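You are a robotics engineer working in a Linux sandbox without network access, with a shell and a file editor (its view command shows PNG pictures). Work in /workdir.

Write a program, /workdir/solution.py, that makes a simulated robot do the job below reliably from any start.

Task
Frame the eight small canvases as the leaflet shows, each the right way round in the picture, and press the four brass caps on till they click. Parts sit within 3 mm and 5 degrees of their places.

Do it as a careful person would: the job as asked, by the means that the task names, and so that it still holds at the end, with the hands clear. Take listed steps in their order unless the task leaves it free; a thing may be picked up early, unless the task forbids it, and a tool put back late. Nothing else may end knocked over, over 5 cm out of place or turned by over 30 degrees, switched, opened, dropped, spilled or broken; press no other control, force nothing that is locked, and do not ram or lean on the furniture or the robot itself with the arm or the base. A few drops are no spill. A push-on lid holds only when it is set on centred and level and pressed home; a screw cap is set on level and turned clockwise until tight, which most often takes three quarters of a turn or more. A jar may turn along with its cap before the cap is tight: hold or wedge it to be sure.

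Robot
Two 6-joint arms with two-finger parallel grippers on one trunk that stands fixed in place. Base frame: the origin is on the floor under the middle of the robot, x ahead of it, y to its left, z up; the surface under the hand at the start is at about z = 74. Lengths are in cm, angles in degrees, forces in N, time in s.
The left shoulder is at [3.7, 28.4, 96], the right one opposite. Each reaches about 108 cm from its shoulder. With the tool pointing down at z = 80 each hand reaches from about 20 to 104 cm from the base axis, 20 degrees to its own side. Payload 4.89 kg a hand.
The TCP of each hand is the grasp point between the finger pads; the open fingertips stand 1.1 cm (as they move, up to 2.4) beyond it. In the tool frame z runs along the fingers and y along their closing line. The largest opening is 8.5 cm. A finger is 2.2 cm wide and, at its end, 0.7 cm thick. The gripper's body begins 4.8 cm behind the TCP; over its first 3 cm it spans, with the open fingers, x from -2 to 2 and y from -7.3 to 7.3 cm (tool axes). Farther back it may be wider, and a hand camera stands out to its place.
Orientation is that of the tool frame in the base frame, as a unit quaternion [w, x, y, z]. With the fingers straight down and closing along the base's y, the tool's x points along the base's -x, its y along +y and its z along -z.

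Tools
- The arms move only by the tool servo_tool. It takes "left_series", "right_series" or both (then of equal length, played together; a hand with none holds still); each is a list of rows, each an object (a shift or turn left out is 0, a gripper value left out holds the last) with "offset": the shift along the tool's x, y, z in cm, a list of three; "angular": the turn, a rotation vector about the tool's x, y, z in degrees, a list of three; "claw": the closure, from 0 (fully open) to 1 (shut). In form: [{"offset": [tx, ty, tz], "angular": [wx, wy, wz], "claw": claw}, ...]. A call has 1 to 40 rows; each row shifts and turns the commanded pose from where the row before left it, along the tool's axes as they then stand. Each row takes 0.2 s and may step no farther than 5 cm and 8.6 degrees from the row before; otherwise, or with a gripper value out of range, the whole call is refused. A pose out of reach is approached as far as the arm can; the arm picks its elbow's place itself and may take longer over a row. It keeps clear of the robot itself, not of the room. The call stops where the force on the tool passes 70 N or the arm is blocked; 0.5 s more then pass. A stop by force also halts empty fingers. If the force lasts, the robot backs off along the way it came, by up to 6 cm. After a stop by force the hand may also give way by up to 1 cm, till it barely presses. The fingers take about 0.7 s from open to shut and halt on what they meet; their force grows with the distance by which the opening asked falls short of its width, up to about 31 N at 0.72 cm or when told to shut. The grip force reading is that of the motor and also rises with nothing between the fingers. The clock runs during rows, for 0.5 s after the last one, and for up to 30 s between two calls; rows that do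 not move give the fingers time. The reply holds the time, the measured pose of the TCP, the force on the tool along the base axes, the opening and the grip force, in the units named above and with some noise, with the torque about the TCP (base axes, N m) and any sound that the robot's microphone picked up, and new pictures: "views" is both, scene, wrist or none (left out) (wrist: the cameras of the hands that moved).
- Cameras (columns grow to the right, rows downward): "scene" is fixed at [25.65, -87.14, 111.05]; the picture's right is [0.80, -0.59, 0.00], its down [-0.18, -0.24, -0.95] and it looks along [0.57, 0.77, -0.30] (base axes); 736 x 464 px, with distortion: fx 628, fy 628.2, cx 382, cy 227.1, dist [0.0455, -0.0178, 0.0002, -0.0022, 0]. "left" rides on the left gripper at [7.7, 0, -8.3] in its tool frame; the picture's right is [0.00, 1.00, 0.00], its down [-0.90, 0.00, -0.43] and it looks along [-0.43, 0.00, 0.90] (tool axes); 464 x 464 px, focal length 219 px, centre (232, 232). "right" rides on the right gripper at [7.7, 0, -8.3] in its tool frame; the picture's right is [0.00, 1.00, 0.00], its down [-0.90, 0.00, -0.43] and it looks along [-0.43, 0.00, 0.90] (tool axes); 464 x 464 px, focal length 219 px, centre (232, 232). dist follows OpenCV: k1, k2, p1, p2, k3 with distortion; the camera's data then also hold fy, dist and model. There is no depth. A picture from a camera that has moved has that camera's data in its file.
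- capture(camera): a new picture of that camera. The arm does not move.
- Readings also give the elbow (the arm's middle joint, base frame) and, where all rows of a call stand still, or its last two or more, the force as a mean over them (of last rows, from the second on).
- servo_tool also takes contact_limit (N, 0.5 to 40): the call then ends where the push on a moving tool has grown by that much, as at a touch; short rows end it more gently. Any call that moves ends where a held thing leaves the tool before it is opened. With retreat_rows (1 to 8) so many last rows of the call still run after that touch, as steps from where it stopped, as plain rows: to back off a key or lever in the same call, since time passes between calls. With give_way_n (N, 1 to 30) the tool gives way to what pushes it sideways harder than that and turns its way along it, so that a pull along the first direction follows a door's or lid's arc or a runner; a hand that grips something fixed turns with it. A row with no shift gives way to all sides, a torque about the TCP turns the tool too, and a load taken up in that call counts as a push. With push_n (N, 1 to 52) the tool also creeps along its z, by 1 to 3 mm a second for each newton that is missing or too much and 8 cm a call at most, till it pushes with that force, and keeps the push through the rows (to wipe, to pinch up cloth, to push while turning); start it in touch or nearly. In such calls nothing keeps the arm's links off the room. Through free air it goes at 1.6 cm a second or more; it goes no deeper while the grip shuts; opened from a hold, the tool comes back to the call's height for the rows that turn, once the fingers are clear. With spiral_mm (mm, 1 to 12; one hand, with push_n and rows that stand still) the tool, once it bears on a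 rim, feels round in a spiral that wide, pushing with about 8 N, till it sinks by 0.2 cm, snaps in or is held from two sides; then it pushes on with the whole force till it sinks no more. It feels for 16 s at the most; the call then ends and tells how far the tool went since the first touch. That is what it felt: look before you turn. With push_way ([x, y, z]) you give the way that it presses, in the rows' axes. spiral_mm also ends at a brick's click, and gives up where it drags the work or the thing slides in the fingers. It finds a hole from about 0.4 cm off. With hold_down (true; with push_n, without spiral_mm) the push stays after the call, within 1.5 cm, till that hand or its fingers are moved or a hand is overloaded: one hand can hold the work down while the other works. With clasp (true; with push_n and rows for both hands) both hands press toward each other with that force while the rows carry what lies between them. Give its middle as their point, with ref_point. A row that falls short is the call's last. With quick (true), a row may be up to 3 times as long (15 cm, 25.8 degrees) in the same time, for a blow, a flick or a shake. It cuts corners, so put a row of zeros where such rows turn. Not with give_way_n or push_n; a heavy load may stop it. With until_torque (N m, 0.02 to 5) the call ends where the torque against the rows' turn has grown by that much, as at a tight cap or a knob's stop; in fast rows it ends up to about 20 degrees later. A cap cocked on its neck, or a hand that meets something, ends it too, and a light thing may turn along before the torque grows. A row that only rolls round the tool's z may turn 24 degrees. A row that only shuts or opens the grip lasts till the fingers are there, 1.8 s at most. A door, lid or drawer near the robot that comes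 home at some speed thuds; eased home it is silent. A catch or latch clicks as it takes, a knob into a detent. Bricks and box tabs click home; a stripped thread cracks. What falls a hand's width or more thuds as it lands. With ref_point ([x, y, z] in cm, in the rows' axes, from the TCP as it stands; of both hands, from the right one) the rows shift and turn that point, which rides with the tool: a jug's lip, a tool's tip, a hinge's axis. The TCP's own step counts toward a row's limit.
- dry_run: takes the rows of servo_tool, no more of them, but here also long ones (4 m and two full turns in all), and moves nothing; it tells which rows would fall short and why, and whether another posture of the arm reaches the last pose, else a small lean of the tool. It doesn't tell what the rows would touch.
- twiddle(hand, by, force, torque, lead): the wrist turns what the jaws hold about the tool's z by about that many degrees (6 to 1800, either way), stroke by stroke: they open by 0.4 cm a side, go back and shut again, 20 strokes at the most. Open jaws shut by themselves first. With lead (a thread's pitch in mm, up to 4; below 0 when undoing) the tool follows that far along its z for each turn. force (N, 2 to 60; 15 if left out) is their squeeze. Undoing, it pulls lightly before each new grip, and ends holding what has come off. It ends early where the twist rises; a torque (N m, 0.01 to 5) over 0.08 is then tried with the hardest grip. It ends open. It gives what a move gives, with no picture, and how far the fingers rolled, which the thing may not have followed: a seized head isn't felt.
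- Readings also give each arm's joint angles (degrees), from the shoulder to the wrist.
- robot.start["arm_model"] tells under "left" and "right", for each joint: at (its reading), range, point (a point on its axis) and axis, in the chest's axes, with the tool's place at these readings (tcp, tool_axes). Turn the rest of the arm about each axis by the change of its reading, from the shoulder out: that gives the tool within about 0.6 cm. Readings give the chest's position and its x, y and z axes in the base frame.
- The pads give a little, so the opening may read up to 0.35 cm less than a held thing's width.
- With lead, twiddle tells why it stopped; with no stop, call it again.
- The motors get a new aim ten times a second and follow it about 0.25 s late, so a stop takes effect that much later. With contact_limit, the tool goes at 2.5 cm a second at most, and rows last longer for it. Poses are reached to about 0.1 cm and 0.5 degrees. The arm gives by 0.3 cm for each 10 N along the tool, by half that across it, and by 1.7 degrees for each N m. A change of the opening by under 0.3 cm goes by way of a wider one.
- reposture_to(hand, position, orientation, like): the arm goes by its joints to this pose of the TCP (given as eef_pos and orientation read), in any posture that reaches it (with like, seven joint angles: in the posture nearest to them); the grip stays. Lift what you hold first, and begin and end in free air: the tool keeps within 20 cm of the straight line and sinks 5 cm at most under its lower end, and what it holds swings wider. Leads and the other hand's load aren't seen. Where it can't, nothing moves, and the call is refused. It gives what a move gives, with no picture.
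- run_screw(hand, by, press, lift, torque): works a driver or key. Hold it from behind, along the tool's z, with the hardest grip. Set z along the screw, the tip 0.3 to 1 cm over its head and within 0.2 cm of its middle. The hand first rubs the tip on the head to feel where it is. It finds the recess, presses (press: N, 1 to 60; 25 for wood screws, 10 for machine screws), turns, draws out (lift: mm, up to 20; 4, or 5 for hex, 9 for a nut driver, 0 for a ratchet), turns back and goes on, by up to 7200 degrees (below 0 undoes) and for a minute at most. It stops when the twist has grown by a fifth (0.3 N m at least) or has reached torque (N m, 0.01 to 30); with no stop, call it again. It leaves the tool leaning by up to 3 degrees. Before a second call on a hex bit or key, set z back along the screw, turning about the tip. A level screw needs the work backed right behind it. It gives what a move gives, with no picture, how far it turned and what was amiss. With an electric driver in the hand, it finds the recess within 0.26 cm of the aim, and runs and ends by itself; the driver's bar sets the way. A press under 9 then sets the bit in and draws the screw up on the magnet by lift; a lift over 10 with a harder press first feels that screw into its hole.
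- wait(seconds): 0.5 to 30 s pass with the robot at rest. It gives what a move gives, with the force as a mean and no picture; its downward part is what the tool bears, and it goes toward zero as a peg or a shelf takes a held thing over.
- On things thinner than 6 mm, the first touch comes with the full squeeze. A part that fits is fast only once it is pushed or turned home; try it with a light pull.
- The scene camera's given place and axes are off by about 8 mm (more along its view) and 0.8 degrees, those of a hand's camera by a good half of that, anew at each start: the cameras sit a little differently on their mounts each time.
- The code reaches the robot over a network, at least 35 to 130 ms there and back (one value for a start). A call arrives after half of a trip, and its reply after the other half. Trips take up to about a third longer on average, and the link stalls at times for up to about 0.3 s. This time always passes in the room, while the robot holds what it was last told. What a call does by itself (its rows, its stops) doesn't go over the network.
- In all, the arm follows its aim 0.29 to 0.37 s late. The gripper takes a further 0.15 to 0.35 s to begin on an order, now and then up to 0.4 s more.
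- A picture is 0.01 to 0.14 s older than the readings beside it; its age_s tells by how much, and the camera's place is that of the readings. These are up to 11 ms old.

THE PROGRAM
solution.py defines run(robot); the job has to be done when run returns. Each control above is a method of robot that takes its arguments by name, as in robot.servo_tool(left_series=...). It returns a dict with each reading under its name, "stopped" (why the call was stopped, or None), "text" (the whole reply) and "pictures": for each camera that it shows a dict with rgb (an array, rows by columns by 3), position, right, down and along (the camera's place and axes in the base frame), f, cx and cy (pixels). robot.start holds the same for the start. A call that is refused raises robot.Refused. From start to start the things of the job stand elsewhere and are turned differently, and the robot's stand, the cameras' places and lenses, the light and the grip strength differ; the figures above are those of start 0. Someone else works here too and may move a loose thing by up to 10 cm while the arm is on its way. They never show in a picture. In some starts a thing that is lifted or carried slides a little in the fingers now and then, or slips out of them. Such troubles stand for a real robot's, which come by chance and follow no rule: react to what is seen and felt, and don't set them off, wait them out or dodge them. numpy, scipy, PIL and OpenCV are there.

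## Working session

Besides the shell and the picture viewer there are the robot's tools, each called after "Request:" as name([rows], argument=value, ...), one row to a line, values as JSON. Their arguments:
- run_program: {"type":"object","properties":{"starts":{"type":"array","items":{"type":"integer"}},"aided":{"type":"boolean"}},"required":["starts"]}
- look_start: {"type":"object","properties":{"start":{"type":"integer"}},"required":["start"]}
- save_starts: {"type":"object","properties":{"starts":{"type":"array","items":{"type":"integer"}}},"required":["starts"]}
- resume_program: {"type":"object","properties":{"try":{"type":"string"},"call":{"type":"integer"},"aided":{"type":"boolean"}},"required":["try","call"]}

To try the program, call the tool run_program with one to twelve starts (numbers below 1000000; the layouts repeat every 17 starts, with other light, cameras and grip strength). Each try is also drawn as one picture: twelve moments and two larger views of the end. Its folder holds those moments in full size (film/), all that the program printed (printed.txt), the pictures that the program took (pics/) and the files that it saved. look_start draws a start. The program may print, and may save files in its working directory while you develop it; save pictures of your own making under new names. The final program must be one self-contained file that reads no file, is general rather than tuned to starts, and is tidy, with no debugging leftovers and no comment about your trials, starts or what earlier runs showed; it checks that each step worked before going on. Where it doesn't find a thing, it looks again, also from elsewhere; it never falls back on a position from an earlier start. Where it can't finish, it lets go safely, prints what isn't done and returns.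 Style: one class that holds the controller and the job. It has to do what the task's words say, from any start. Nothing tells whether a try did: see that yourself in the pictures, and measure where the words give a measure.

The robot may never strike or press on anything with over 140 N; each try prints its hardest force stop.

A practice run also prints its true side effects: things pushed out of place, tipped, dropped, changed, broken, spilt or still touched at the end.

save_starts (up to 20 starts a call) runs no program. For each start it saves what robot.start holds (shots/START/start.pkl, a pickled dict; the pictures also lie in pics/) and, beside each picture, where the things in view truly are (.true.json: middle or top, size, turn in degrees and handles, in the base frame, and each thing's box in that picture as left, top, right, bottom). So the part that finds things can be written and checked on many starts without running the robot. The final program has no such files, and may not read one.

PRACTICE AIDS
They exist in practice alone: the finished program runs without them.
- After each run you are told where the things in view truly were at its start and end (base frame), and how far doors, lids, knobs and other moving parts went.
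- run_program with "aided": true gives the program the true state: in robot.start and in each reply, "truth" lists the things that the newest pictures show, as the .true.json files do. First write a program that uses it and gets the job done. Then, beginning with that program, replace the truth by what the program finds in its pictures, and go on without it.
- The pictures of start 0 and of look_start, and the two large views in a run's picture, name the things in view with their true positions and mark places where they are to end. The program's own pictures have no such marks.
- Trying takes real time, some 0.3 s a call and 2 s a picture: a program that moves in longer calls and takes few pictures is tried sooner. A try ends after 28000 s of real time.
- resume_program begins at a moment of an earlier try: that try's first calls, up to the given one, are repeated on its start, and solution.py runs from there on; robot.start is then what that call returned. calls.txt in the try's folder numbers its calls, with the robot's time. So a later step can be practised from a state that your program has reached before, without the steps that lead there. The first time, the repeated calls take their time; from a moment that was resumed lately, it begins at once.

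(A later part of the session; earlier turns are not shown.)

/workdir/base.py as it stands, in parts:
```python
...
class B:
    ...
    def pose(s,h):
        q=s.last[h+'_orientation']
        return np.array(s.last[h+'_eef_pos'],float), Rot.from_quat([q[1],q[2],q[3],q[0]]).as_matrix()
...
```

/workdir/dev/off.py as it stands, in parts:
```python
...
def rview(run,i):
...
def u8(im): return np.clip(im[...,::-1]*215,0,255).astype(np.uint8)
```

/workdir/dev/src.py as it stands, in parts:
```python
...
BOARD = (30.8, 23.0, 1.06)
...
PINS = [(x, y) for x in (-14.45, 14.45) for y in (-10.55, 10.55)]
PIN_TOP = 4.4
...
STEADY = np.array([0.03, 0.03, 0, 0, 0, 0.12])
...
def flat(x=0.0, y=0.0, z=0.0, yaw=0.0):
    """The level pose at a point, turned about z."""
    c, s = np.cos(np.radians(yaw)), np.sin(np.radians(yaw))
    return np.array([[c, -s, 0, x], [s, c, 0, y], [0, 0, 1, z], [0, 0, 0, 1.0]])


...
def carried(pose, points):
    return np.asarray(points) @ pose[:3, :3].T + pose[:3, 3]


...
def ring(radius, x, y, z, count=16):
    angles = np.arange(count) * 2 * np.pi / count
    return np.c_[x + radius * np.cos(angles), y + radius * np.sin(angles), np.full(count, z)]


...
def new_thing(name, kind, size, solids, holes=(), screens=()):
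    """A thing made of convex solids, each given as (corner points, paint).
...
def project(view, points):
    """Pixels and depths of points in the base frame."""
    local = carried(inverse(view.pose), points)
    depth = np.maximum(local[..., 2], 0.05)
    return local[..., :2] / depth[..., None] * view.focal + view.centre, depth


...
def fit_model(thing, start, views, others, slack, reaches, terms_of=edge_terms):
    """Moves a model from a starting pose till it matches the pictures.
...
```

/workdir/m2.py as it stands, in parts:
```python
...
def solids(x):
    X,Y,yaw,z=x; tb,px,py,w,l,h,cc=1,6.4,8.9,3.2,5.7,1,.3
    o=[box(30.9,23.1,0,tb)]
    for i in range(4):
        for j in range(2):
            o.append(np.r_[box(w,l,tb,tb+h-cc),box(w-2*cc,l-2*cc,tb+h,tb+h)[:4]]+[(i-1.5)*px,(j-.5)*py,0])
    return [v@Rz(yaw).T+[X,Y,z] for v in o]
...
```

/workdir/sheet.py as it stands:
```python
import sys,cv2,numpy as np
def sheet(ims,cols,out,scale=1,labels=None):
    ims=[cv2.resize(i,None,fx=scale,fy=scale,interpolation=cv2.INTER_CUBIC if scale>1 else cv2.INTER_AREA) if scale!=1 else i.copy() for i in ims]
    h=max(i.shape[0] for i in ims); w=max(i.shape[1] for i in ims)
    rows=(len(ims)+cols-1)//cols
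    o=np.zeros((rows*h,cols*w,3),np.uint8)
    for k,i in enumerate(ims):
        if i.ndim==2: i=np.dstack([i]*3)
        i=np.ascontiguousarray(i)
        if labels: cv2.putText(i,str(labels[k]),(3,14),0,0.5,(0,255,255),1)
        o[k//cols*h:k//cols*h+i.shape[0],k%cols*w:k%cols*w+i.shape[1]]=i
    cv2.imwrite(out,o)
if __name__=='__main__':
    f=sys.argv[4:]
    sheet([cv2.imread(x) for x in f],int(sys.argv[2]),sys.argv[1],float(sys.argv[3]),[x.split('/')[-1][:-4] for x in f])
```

View /workdir/v/a.png

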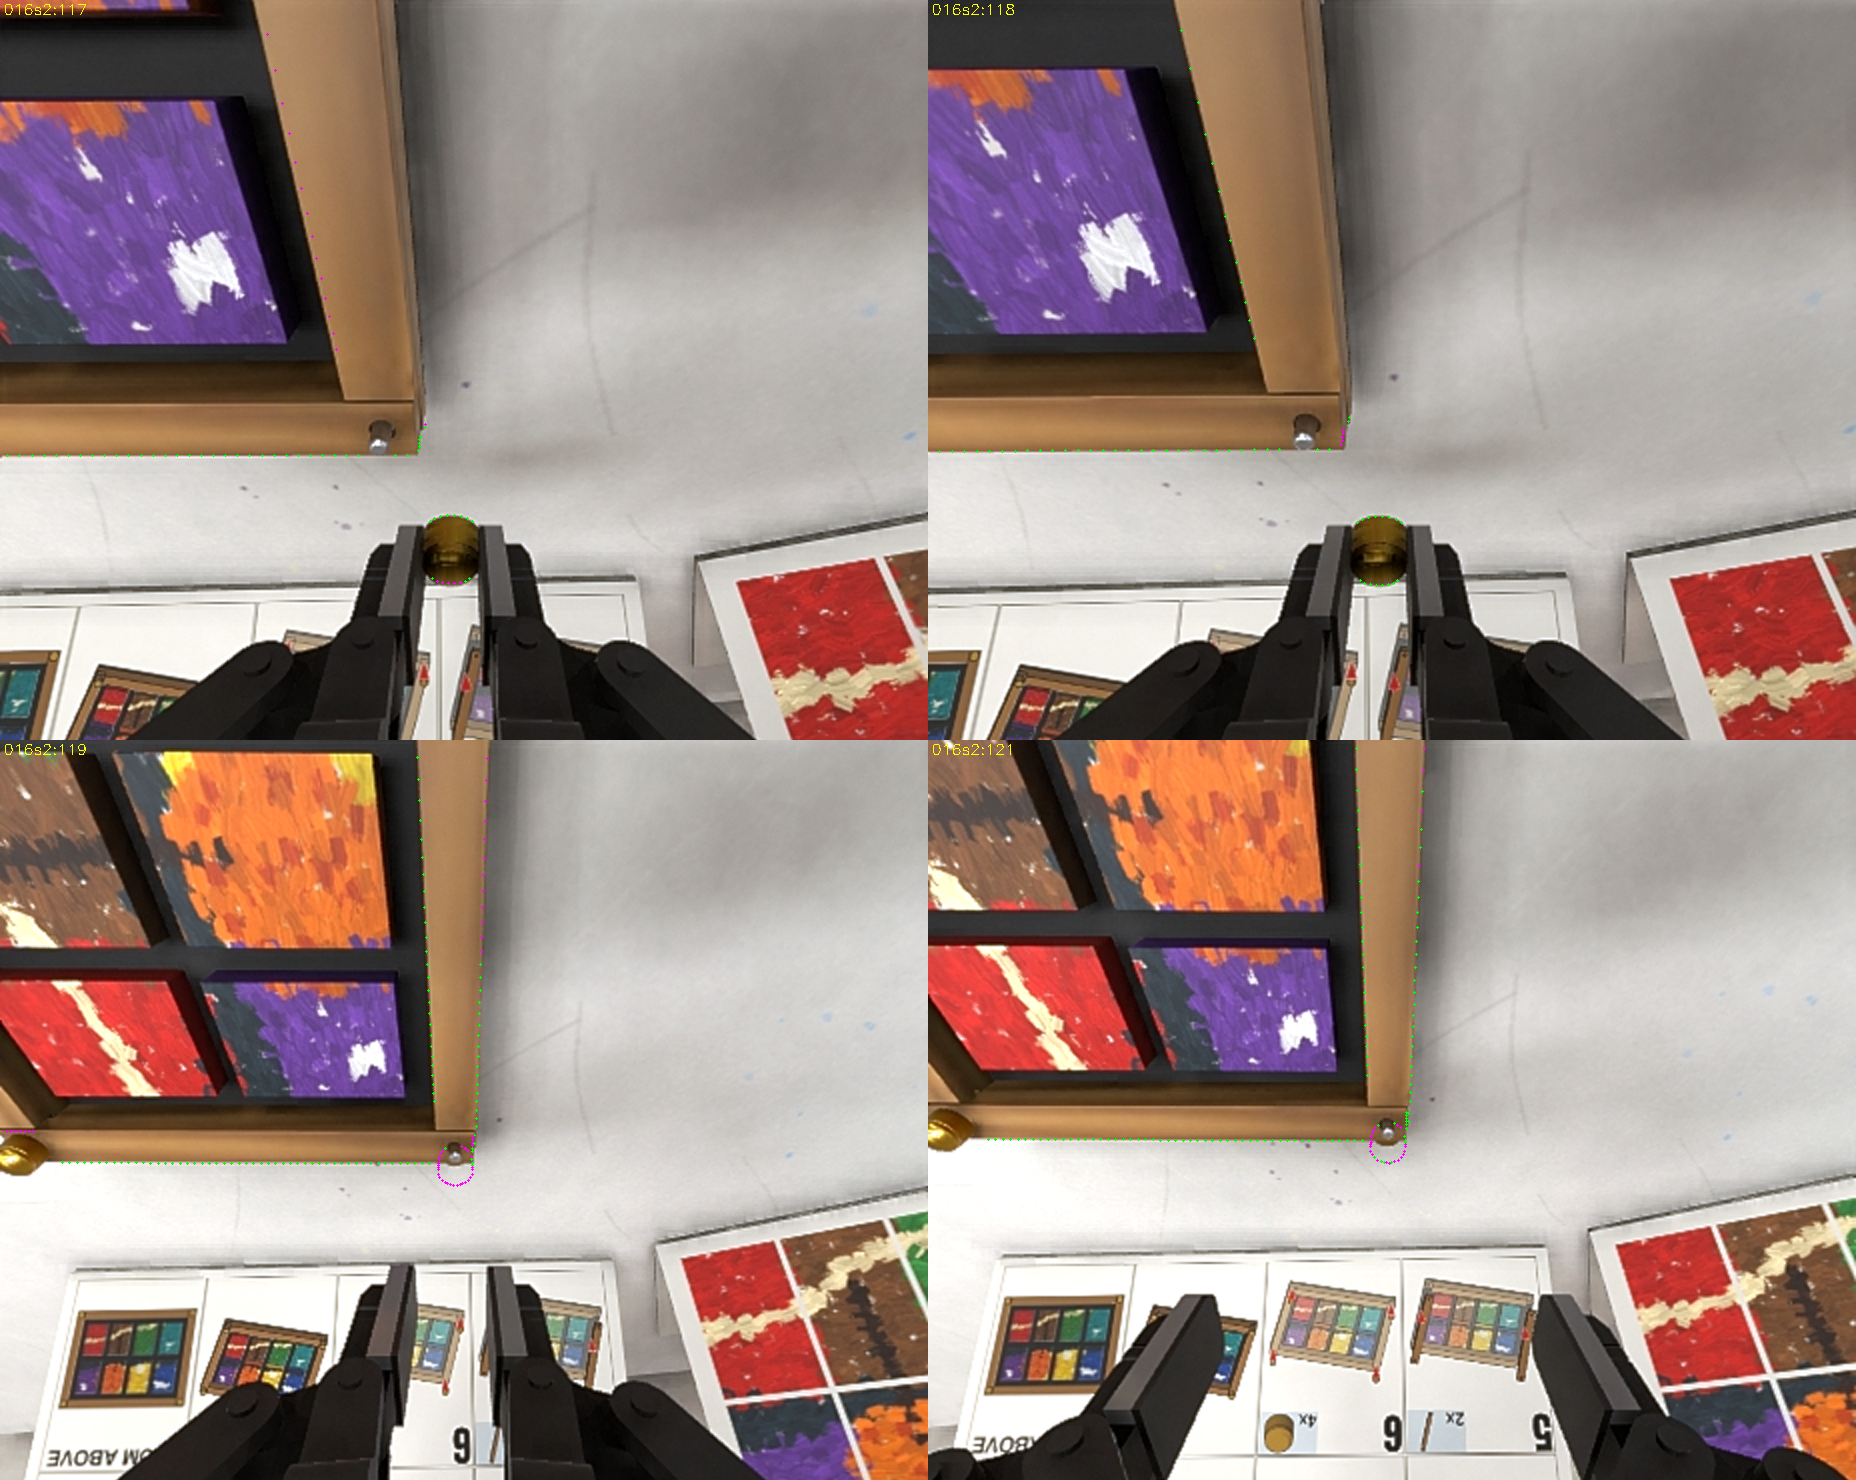

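```bash
cd /workdir/dev; cat > t_pin2.py <<'E'
from off import *
import glob
def new_pin(r=0.275,top=PIN_TOP-BOARD[2]-2.33):
    pts=np.concatenate([ring(a,0,0,z,16) for a,z in((r,0.1),(r,top-0.12),(r-0.12,top))])
    p=new_thing('pin','cap',(.55,.55,1),[(pts,'steel')]); return p
ims=[];lab=[]
for d in sorted(glob.glob('/workdir/runs/01[56]_start*')):
    run=d.split('/')[-1].replace('_start','s')
    for f in sorted(glob.glob(d+'/views/*.pkl')):
        i=int(f[-7:-4])
        if i<70 or i>125: continue
        v=rview(run,i)
        if not v.hp or v.hp.kind!='cap' or v.hp.pose[2,3]<78: continue
        b=v.objs[0]; fb=fit_model(b,b.pose,[v],[v.hp],2*STEADY,(5,4,3,2,2)); b.pose=fb.pose
        st=min((b.pose@flat(x,y,3.39) for x,y in PINS),key=lambda p:np.linalg.norm((p-v.hp.pose)[:2,3]))
        px=project(v,carried(st,[(0,0,.5)]))[0][0]
        if not(20<px[0]<440 and 20<px[1]<400): print(run,i,'out'); continue
        x,y=px.astype(int); im=u8(v.image[y-18:y+18,x-18:x+18]); im=cv2.resize(im,None,fx=6,fy=6,interpolation=cv2.INTER_CUBIC)
        p=new_pin(); hull=cv2.convexHull(np.int32((project(v,carried(st,p.solids[0][0]))[0]-(x-18,y-18)+.5)*6))
        cv2.polylines(im,[hull],True,(0,255,0),1); ims.append(im); lab.append('%s:%d %.2f'%(run,i,fb.support))
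sheet(ims,7,'/workdir/v/a.png',1,lab)
E
python3 t_pin2.py; sed -n '325,335p' ../runs/016_start2/calls.txt | cut -c1-200; grep -B6 'GAUGE \[0' ../runs/01[56]_start*/log.txt | grep -E 'plan|GAUGE' | cut -c1-170
```

```text
016s2 109 out
325 673.3 s servo_tool
326 675.0 s servo_tool
327 676.3 s servo_tool
328 678.3 s servo_tool
329 684.5 s servo_tool
330 685.4 s servo_tool
331 686.4 s servo_tool
332 687.5 s servo_tool
333 688.4 s servo_tool
334 692.1 s servo_tool
335 694.1 s servo_tool
../runs/016_start1/log.txt- 163 #55 plan orange (92.71 35.36 74.00 y-88.14 t0.0) left (90, 6, 0) place (3.20 4.45 1.06 y0.00 t0.0) spot None 0.5s
../runs/016_start1/log.txt: 181 #63   GAUGE [0 .02 -.51 .34 0 0] (76.53 -12.49 76.34 y-174.99 t0.0) TRUE [76.5, -12.5] z76.3 y-175.0 t0
../runs/016_start2/log.txt- 130 #42 plan orange (95.25 36.58 74.00 y-177.75 t0.0) left (270, 0, 0) place (3.20 4.45 1.06 y0.00 t0.0) spot None 1.1s
../runs/016_start2/log.txt: 153 #50   GAUGE [0 -.01 -.35 -.36 0 0] (82.73 6.67 76.56 y-12.88 t0.7) TRUE [82.7, 6.7] z76.5 y-13.0 t1
../runs/016_start2/log.txt- 253 #102 plan brown (68.37 37.97 74.00 y-48.24 t0.0) left (90, 0, 0) place (3.20 -4.45 1.06 y0.00 t0.0) spot None 1.0s
../runs/016_start2/log.txt: 269 #110   GAUGE [0 -.02 -.47 .08 0 0] (80.87 -2.07 76.22 y-12.61 t0.4) TRUE [80.9, -2.0] z76.2 y-13.0 t0
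../runs/016_start4/log.txt- 180 #64 plan yellow (70.35 29.24 74.00 y98.84 t0.0) left (270, 0, 0) place (-3.20 4.45 1.06 y0.00 t0.0) spot None 0.7s
../runs/016_start4/log.txt: 197 #72   GAUGE [0 .03 -.63 -.70 0 0] (75.74 3.20 76.25 y1.38 t0.6) TRUE [75.7, 3.3] z76.2 y1.0 t1
```

View /workdir/v/a.png

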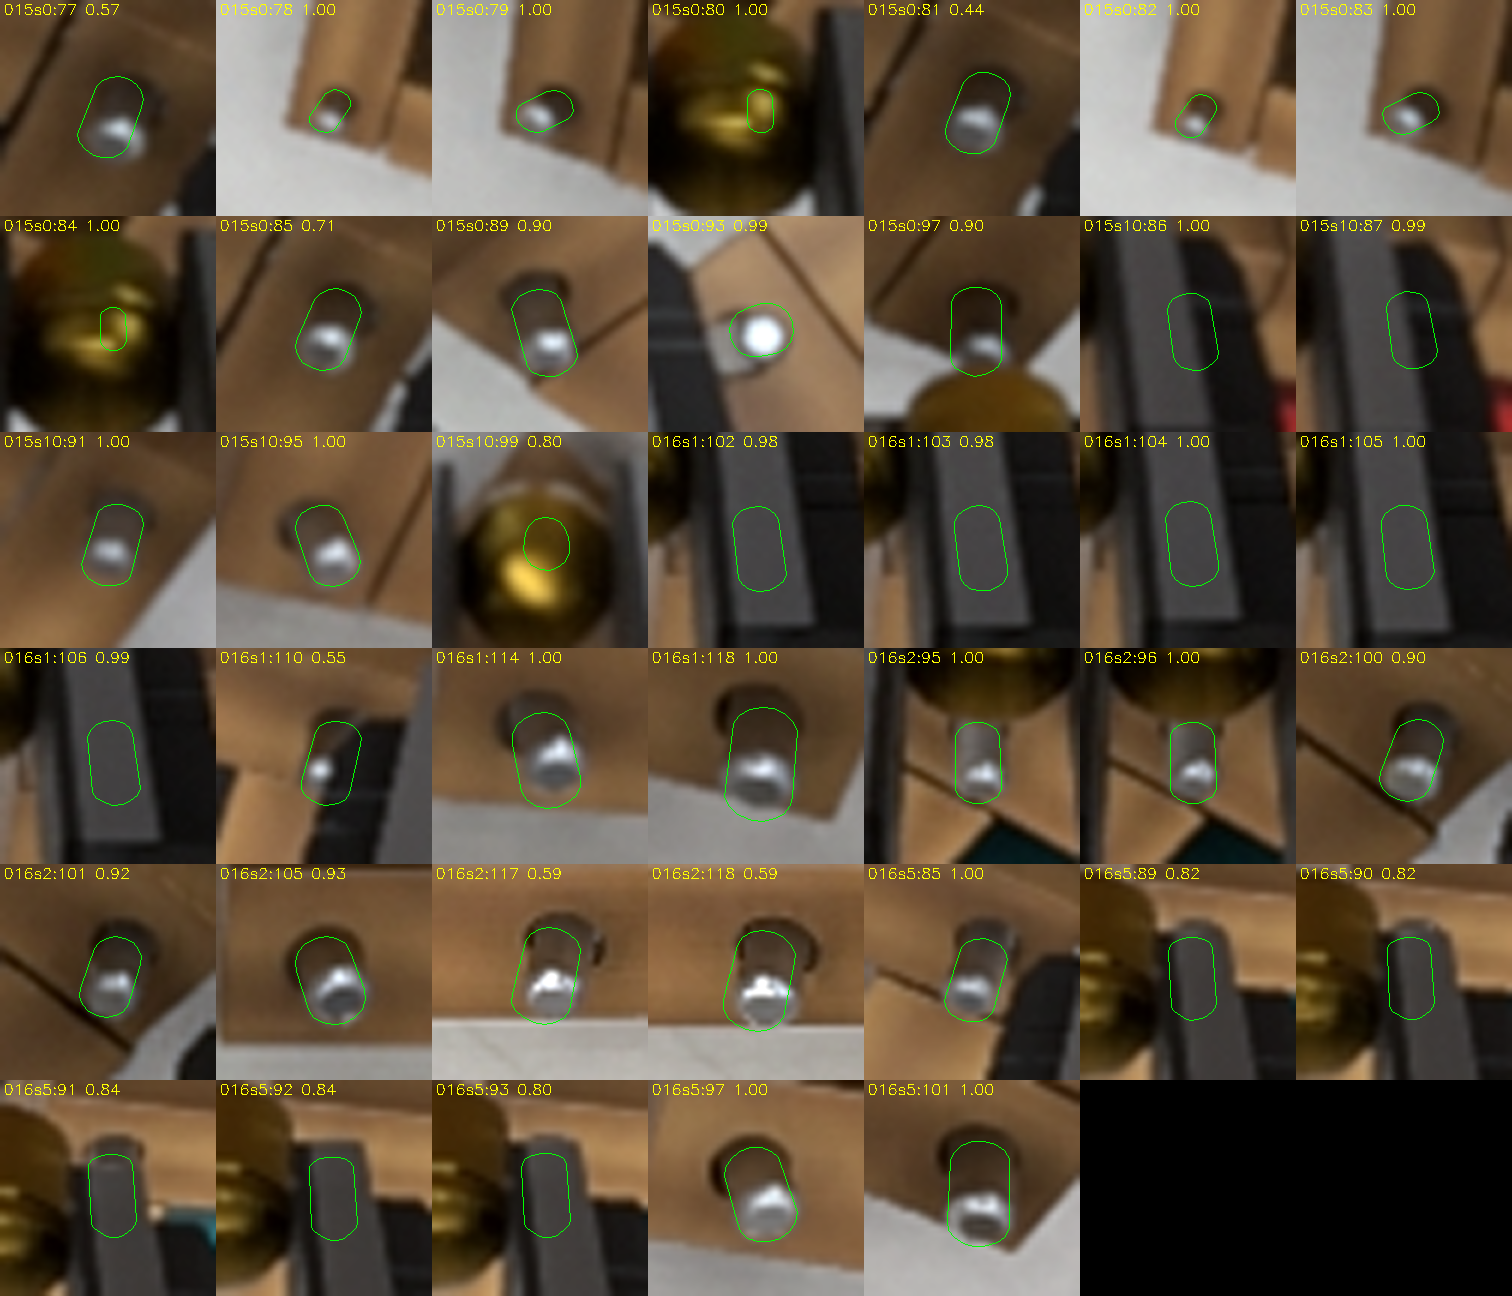

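```bash
cd /workdir; for s in 1 5; do echo "## $s"; awk '/===== cap/{p=1} p' runs/016_start$s/log.txt | grep -vE 'released|=====|err \[0 0 0 0 0 0\]' | cut -c6-175; done;  awk '/===== cap/{p=1} p' runs/016_start2/log.txt | grep -vE 'released|=====|err \[0 0 0 0 0 0\]' | cut -c6-175 | head -24
```

```text
## 1
#303 plan cap (90.16 -44.37 74.00 y-3.13 t0.0) right (0, 0, 0) place (14.45 10.55 3.39 y0.00 t0.0) spot None 4.6s
#304     fit  cap v100 sup 1.00 n 34 d [.02 -.05 0 0 0 -1.34]
#305     fit  cap v101 sup 1.00 n 36 d [.03 -.01 0 0 0 -.97]
#314   servo c9 left 0.43 err [-.01 0 -.43 -.11 .20 -.25] F [-1.10 .10 1.00] T [0 .06 -.01] gap 1.67 TOUCH
#316     fit  cap v103 sup 1.00 n 16 d [-.06 0 .08 0 0 0]
#319   servo c9 left 0.53 err [-.07 -.09 -.53 -.07 -.26 .28] F [.20 -.30 .70] T [-.01 -.02 0] gap 1.67 TOUCH
#321     fit  cap v104 sup 1.00 n 16 d [-.07 .01 .09 0 0 0]
#324   servo c9 left 0.43 err [.03 .05 -.43 -.23 .19 -.31] F [-.40 2.90 1.70] T [.09 .07 0] gap 1.67 TOUCH
#326     fit  cap v105 sup 1.00 n 14 d [-.06 0 .08 0 0 0]
#329   servo c9 left 0.54 err [-.11 .10 -.54 .04 -.25 .15] F [1.00 .20 .50] T [.02 -.01 -.03] gap 1.67 TOUCH
#331     fit  cap v106 sup 1.00 n 16 d [-.07 .02 .10 0 0 0]
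#334   servo c9 left 0.04 err [-.03 .03 -.04 .47 .14 .05] F [-.60 .80 .40] T [.03 -.02 0] gap 1.67
#335   servo c20 left 2.09 err [-.11 .05 -2.09 .26 -.11 .16] F [-.10 .70 2.30] T [.02 .02 -.05] gap 1.65 heard: snap TOUCH
#335 let go (14.48 10.51 3.28 y-160.16 t0.0)
#338     fit  board v107 sup 1.00 n 243 d [.09 -.06 0 0 0 .03]
#338 plan cap (95.17 -35.07 74.00 y-0.51 t0.0) right (0, 6, 0) place (14.45 -10.55 3.39 y0.00 t0.0) spot None 4.0s
#339     fit  cap v108 sup 1.00 n 34 d [.07 -.04 0 0 0 1.02]
#346     fit  board v110 sup 0.55 n 72 d [-.14 0 0 0 0 -.11]
#346     fit  board v110 sup 0.55 n 72 d [-.14 -.01 0 0 0 -.08]
#349   servo c9 left -0.00 err [.17 .06 -.02 .11 -.14 -.25] F [1.00 -2.20 .80] T [-.03 -.01 .04] gap 1.7
#350   servo c20 left 1.95 err [-.10 .02 -1.95 .29 -.45 -.37] F [.30 .40 .50] T [.01 .02 .02] gap 1.7 heard: snap TOUCH
#350 let go (14.53 -10.52 3.14 y155.34 t0.5)
#353     fit  board v111 sup 0.94 n 149 d [.08 .04 0 0 0 .02]
#353 plan cap (94.57 -39.47 74.00 y-0.98 t0.0) right (0, 12, 0) place (-14.45 10.55 3.39 y0.00 t0.0) spot None 2.6s
#354     fit  cap v112 sup 1.00 n 36 d [.07 -.06 0 0 0 -.98]
#355     fit  cap v113 sup 1.00 n 36 d [.01 .01 0 0 0 -2.65]
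#361     fit  board v114 sup 1.00 n 55 d [-.08 .08 0 0 0 .06]
#364   servo c9 left 0.46 err [-.28 .06 -.41 .25 .22 -.11] F [-.70 -.80 6.50] T [-.06 .05 .01] gap 1.67
#365   servo c20 left 2.02 err [-.49 .06 -1.96 .18 -.03 .12] F [-3.80 -1.40 2.00] T [.03 .05 .01] gap 1.66 heard: snap TOUCH
#365 let go (-14.51 10.50 3.21 y-175.15 t0.0)
#368 plan cap (102.09 -55.05 74.00 y0.99 t0.0) right (0, 24, 0) place (-14.45 -10.55 3.39 y0.00 t0.0) spot None 0.7s
#369     fit  cap v116 sup 1.00 n 36 d [.01 -.05 0 0 0 .88]
#370     fit  cap v117 sup 1.00 n 36 d [.01 0 0 0 0 .39]
#376     fit  cap v118 sup 0.83 n 18 d [0 0 0 0 0 0]
#376     fit  cap v118 sup 1.00 n 18 d [-.08 .01 .11 0 0 0]
#376   GAUGE [-.08 .01 .11 0 0 0] (95.32 6.22 79.28 y40.40 t0.0) TRUE [94.6, -17.1] z77.5 y-3.0 t0
#376     fit  board v118 sup 1.00 n 49 d [-.09 -.03 0 0 0 -.03]
#379   servo c9 left 0.63 err [-.26 -.07 -.57 .13 -.41 -.15] F [-2.00 .10 9.20] T [-.08 .01 -.01] gap 1.64
#380   servo c20 left 2.16 err [-.85 .03 -1.99 .24 -.39 -.18] F [-.40 -.10 2.90] T [.07 -.02 0] gap 1.64 TOUCH
#380 let go (-14.43 -10.56 3.35 y-144.94 t0.4)
#384   servo left -0.14 err [.12 -.14 .10 -.28 .66 -.03] F [-.20 -.20 -.40] T [-.02 .01 .03] gap 0.0
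#385   servo c22 left 2.19 err [-.95 .02 -1.97 .11 .02 -.02] F [.40 .20 2.10] T [-.02 0 .04] gap 0.0 heard: snap TOUCH
#388   servo left 0.56 err [-.12 .01 -.56 -.11 .46 -.23] F [-.90 -.10 .70] T [.02 .02 0] gap 8.52
#388 END real 1160s cpu 89s
## 5
#283 plan cap (96.08 -38.84 74.00 y-0.65 t0.0) right (0, 6, 0) place (-14.45 10.55 3.39 y0.00 t0.0) spot None 4.4s
#291     fit  cap v85 sup 1.00 n 15 d [-.02 -.03 .10 0 0 0]
#291     fit  board v85 sup 1.00 n 71 d [.10 .01 0 0 0 -.05]
#294   servo c9 left -0.07 err [.10 .01 .06 .32 0 .15] F [.20 .30 -.50] T [-.01 0 -.04] gap 1.68
#295   servo c20 left 2.35 err [-.11 .04 -2.35 .35 -.11 .15] F [-.40 -1.20 -.30] T [.01 -.11 .02] gap 1.68 heard: snap TOUCH
#295 let go (-14.57 10.51 3.54 y-0.18 t0.3)
#298 plan cap (106.36 -38.74 74.00 y-0.52 t0.0) right (0, 24, 0) place (-14.45 -10.55 3.39 y0.00 t0.0) spot None 1.1s
#300     fit  cap v88 sup 1.00 n 36 d [.04 -.02 0 0 0 1.17]
#306     fit  board v89 sup 0.82 n 134 d [.11 .02 0 0 0 -.02]
#309   servo c9 left 0.58 err [-.38 .08 -.47 -.02 -.30 -.07] F [-.50 -.10 0] T [-.04 -.01 -.02] gap 1.71 TOUCH
#311     fit  board v90 sup 0.82 n 136 d [.02 0 0 0 0 .01]
#314   servo c9 left 0.30 err [-.04 -.03 -.31 -.29 .60 .12] F [-2.50 1.40 -.10] T [.05 .06 .02] gap 1.71 TOUCH
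#316     fit  board v91 sup 0.84 n 134 d [.01 .01 0 0 0 0]
#319   servo c9 left 0.54 err [-.26 -.04 -.47 0 -.19 .06] F [.40 .80 0] T [0 .03 .02] gap 1.71 TOUCH
#321     fit  board v92 sup 0.84 n 132 d [.03 .02 0 0 0 -.01]
#324   servo c9 left 0.56 err [-.24 .19 -.50 .10 -.06 .03] F [-.30 -1.40 1.30] T [.04 -.03 0] gap 1.71 TOUCH
#326     fit  board v93 sup 0.80 n 130 d [-.02 -.01 0 0 0 0]
#329   servo c9 left 0.18 err [-.07 -.03 -.17 .10 -.06 .03] F [-1.30 .70 .50] T [.02 .03 0] gap 1.71
#330   servo c20 left 2.36 err [-.91 -.01 -2.18 .01 -.41 .05] F [-.10 0 .30] T [-.03 -.08 0] gap 1.71 heard: snap TOUCH
#330 let go (-14.61 -10.59 3.55 y9.95 t0.0)
#333 plan cap (97.35 -34.54 74.00 y1.98 t0.0) right (0, 12, 0) place (14.45 -10.55 3.39 y0.00 t0.0) spot None 1.5s
#334     fit  cap v95 sup 1.00 n 34 d [.04 -.05 0 0 0 -1.44]
#335     fit  cap v96 sup 1.00 n 36 d [.01 -.02 0 0 0 1.04]
#341     fit  cap v97 sup 1.00 n 14 d [-.10 -.02 .11 0 0 0]
#341     fit  board v97 sup 1.00 n 73 d [-.10 -.03 0 0 0 -.09]
#344   servo c9 left 0.05 err [.03 -.03 -.06 -.07 .31 .14] F [-.30 0 -.30] T [.02 -.01 -.01] gap 1.67
#345   servo c20 left 2.35 err [-.42 -.01 -2.31 .08 -.14 .11] F [-.80 -.50 2.50] T [.01 .10 -.01] gap 1.67 heard: snap TOUCH
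#345 let go (14.39 -10.57 3.54 y9.88 t0.0)
#348 plan cap (104.75 -32.64 74.00 y0.12 t0.0) right (0, 24, 0) place (14.45 10.55 3.39 y0.00 t0.0) spot None 0.6s
#349     fit  cap v99 sup 1.00 n 36 d [.04 -.05 0 0 0 1.13]
#356     fit  cap v101 sup 1.00 n 18 d [-.14 -.04 .12 0 0 0]
#359   servo c9 left 0.54 err [-.29 -.14 -.46 -.13 -.71 -.18] F [0 1.20 8.10] T [.07 -.05 -.03] gap 1.64
#360   servo c20 left 1.93 err [-.85 .03 -1.73 -.19 -.62 -.31] F [-2.20 1.80 1.90] T [.07 -.07 .02] gap 1.64 heard: snap TOUCH
#360 let go (14.52 10.63 3.13 y30.36 t0.6)
#364   servo left 0.64 err [.12 .34 -.64 0 .34 .11] F [.10 -.40 0] T [.02 -.03 0] gap 8.5
#364 END real 1037s cpu 75s
#267 plan cap (86.62 -41.98 74.00 y-2.40 t0.0) right (0, 0, 0) place (-14.45 -10.55 3.39 y0.00 t0.0) spot None 2.9s
#268     fit  cap v93 sup 1.00 n 34 d [.01 -.01 0 0 0 3.48]
#269     fit  cap v94 sup 0.79 n 36 d [-.01 .01 0 0 0 .61]
#275     fit  cap v95 sup 1.00 n 15 d [-.03 0 .10 0 0 0]
#278   servo c9 left 0.46 err [.08 -.11 -.46 -.18 .10 .10] F [-.40 2.10 1.10] T [.09 -.02 0] gap 1.67 TOUCH
#280     fit  cap v96 sup 1.00 n 13 d [-.02 0 .09 0 0 0]
#283   servo c9 left 0.36 err [.04 -.02 -.36 .07 .03 -.07] F [-4.00 -1.30 6.30] T [-.04 .13 -.01] gap 1.67
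#284   servo c20 left 1.86 err [0 0 -1.86 .11 -.20 .04] F [.30 .10 .30] T [.02 -.05 .02] gap 1.62 heard: snap TOUCH
#284 let go (-14.44 -10.54 3.05 y34.96 t0.0)
#287 plan cap (84.12 -48.43 74.00 y1.84 t0.0) right (0, 0, 0) place (-14.45 10.55 3.39 y0.00 t0.0) spot None 2.7s
#289     fit  cap v99 sup 1.00 n 36 d [-.02 -.02 0 0 0 3.05]
#295     fit  cap v100 sup 1.00 n 16 d [-.06 .01 .12 0 0 0]
#298   servo c9 left 0.55 err [-.18 .06 -.55 0 -.13 .27] F [.60 .70 1.20] T [-.01 0 .02] gap 1.69 TOUCH
#300     fit  cap v101 sup 1.00 n 16 d [-.07 .01 .13 0 0 0]
#303   servo c9 left 0.41 err [.06 -.02 -.41 -.30 -.33 -.31] F [-1.20 1.70 6.70] T [.09 .05 .01] gap 1.69
#304   servo c20 left 1.88 err [-.03 .05 -1.88 -.23 -.55 -.31] F [.20 3.20 .90] T [.02 -.02 .04] gap 1.63 heard: snap TOUCH
#304 let go (-14.45 10.64 3.07 y60.31 t0.5)
#307 plan cap (92.32 -40.14 74.00 y-0.24 t0.0) right (0, 6, 0) place (14.45 -10.55 3.39 y0.00 t0.0) spot None 1.1s
#308     fit  cap v103 sup 1.00 n 34 d [.03 -.04 0 0 0 1.14]
#309     fit  cap v104 sup 1.00 n 36 d [0 .01 0 0 0 -1.71]
#315     fit  cap v105 sup 1.00 n 15 d [-.06 0 .13 0 0 0]
#318   servo c9 left -0.02 err [.07 .10 .01 .33 -.31 -.06] F [-.50 -2.80 .80] T [-.07 0 -.01] gap 1.69
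#319   servo c20 left 2.27 err [-.18 .06 -2.26 .18 -.64 -.05] F [-.40 -.80 .20] T [0 -.03 -.03] gap 1.69 heard: snap TOUCH
#319 let go (14.42 -10.50 3.46 y0.03 t0.6)
```

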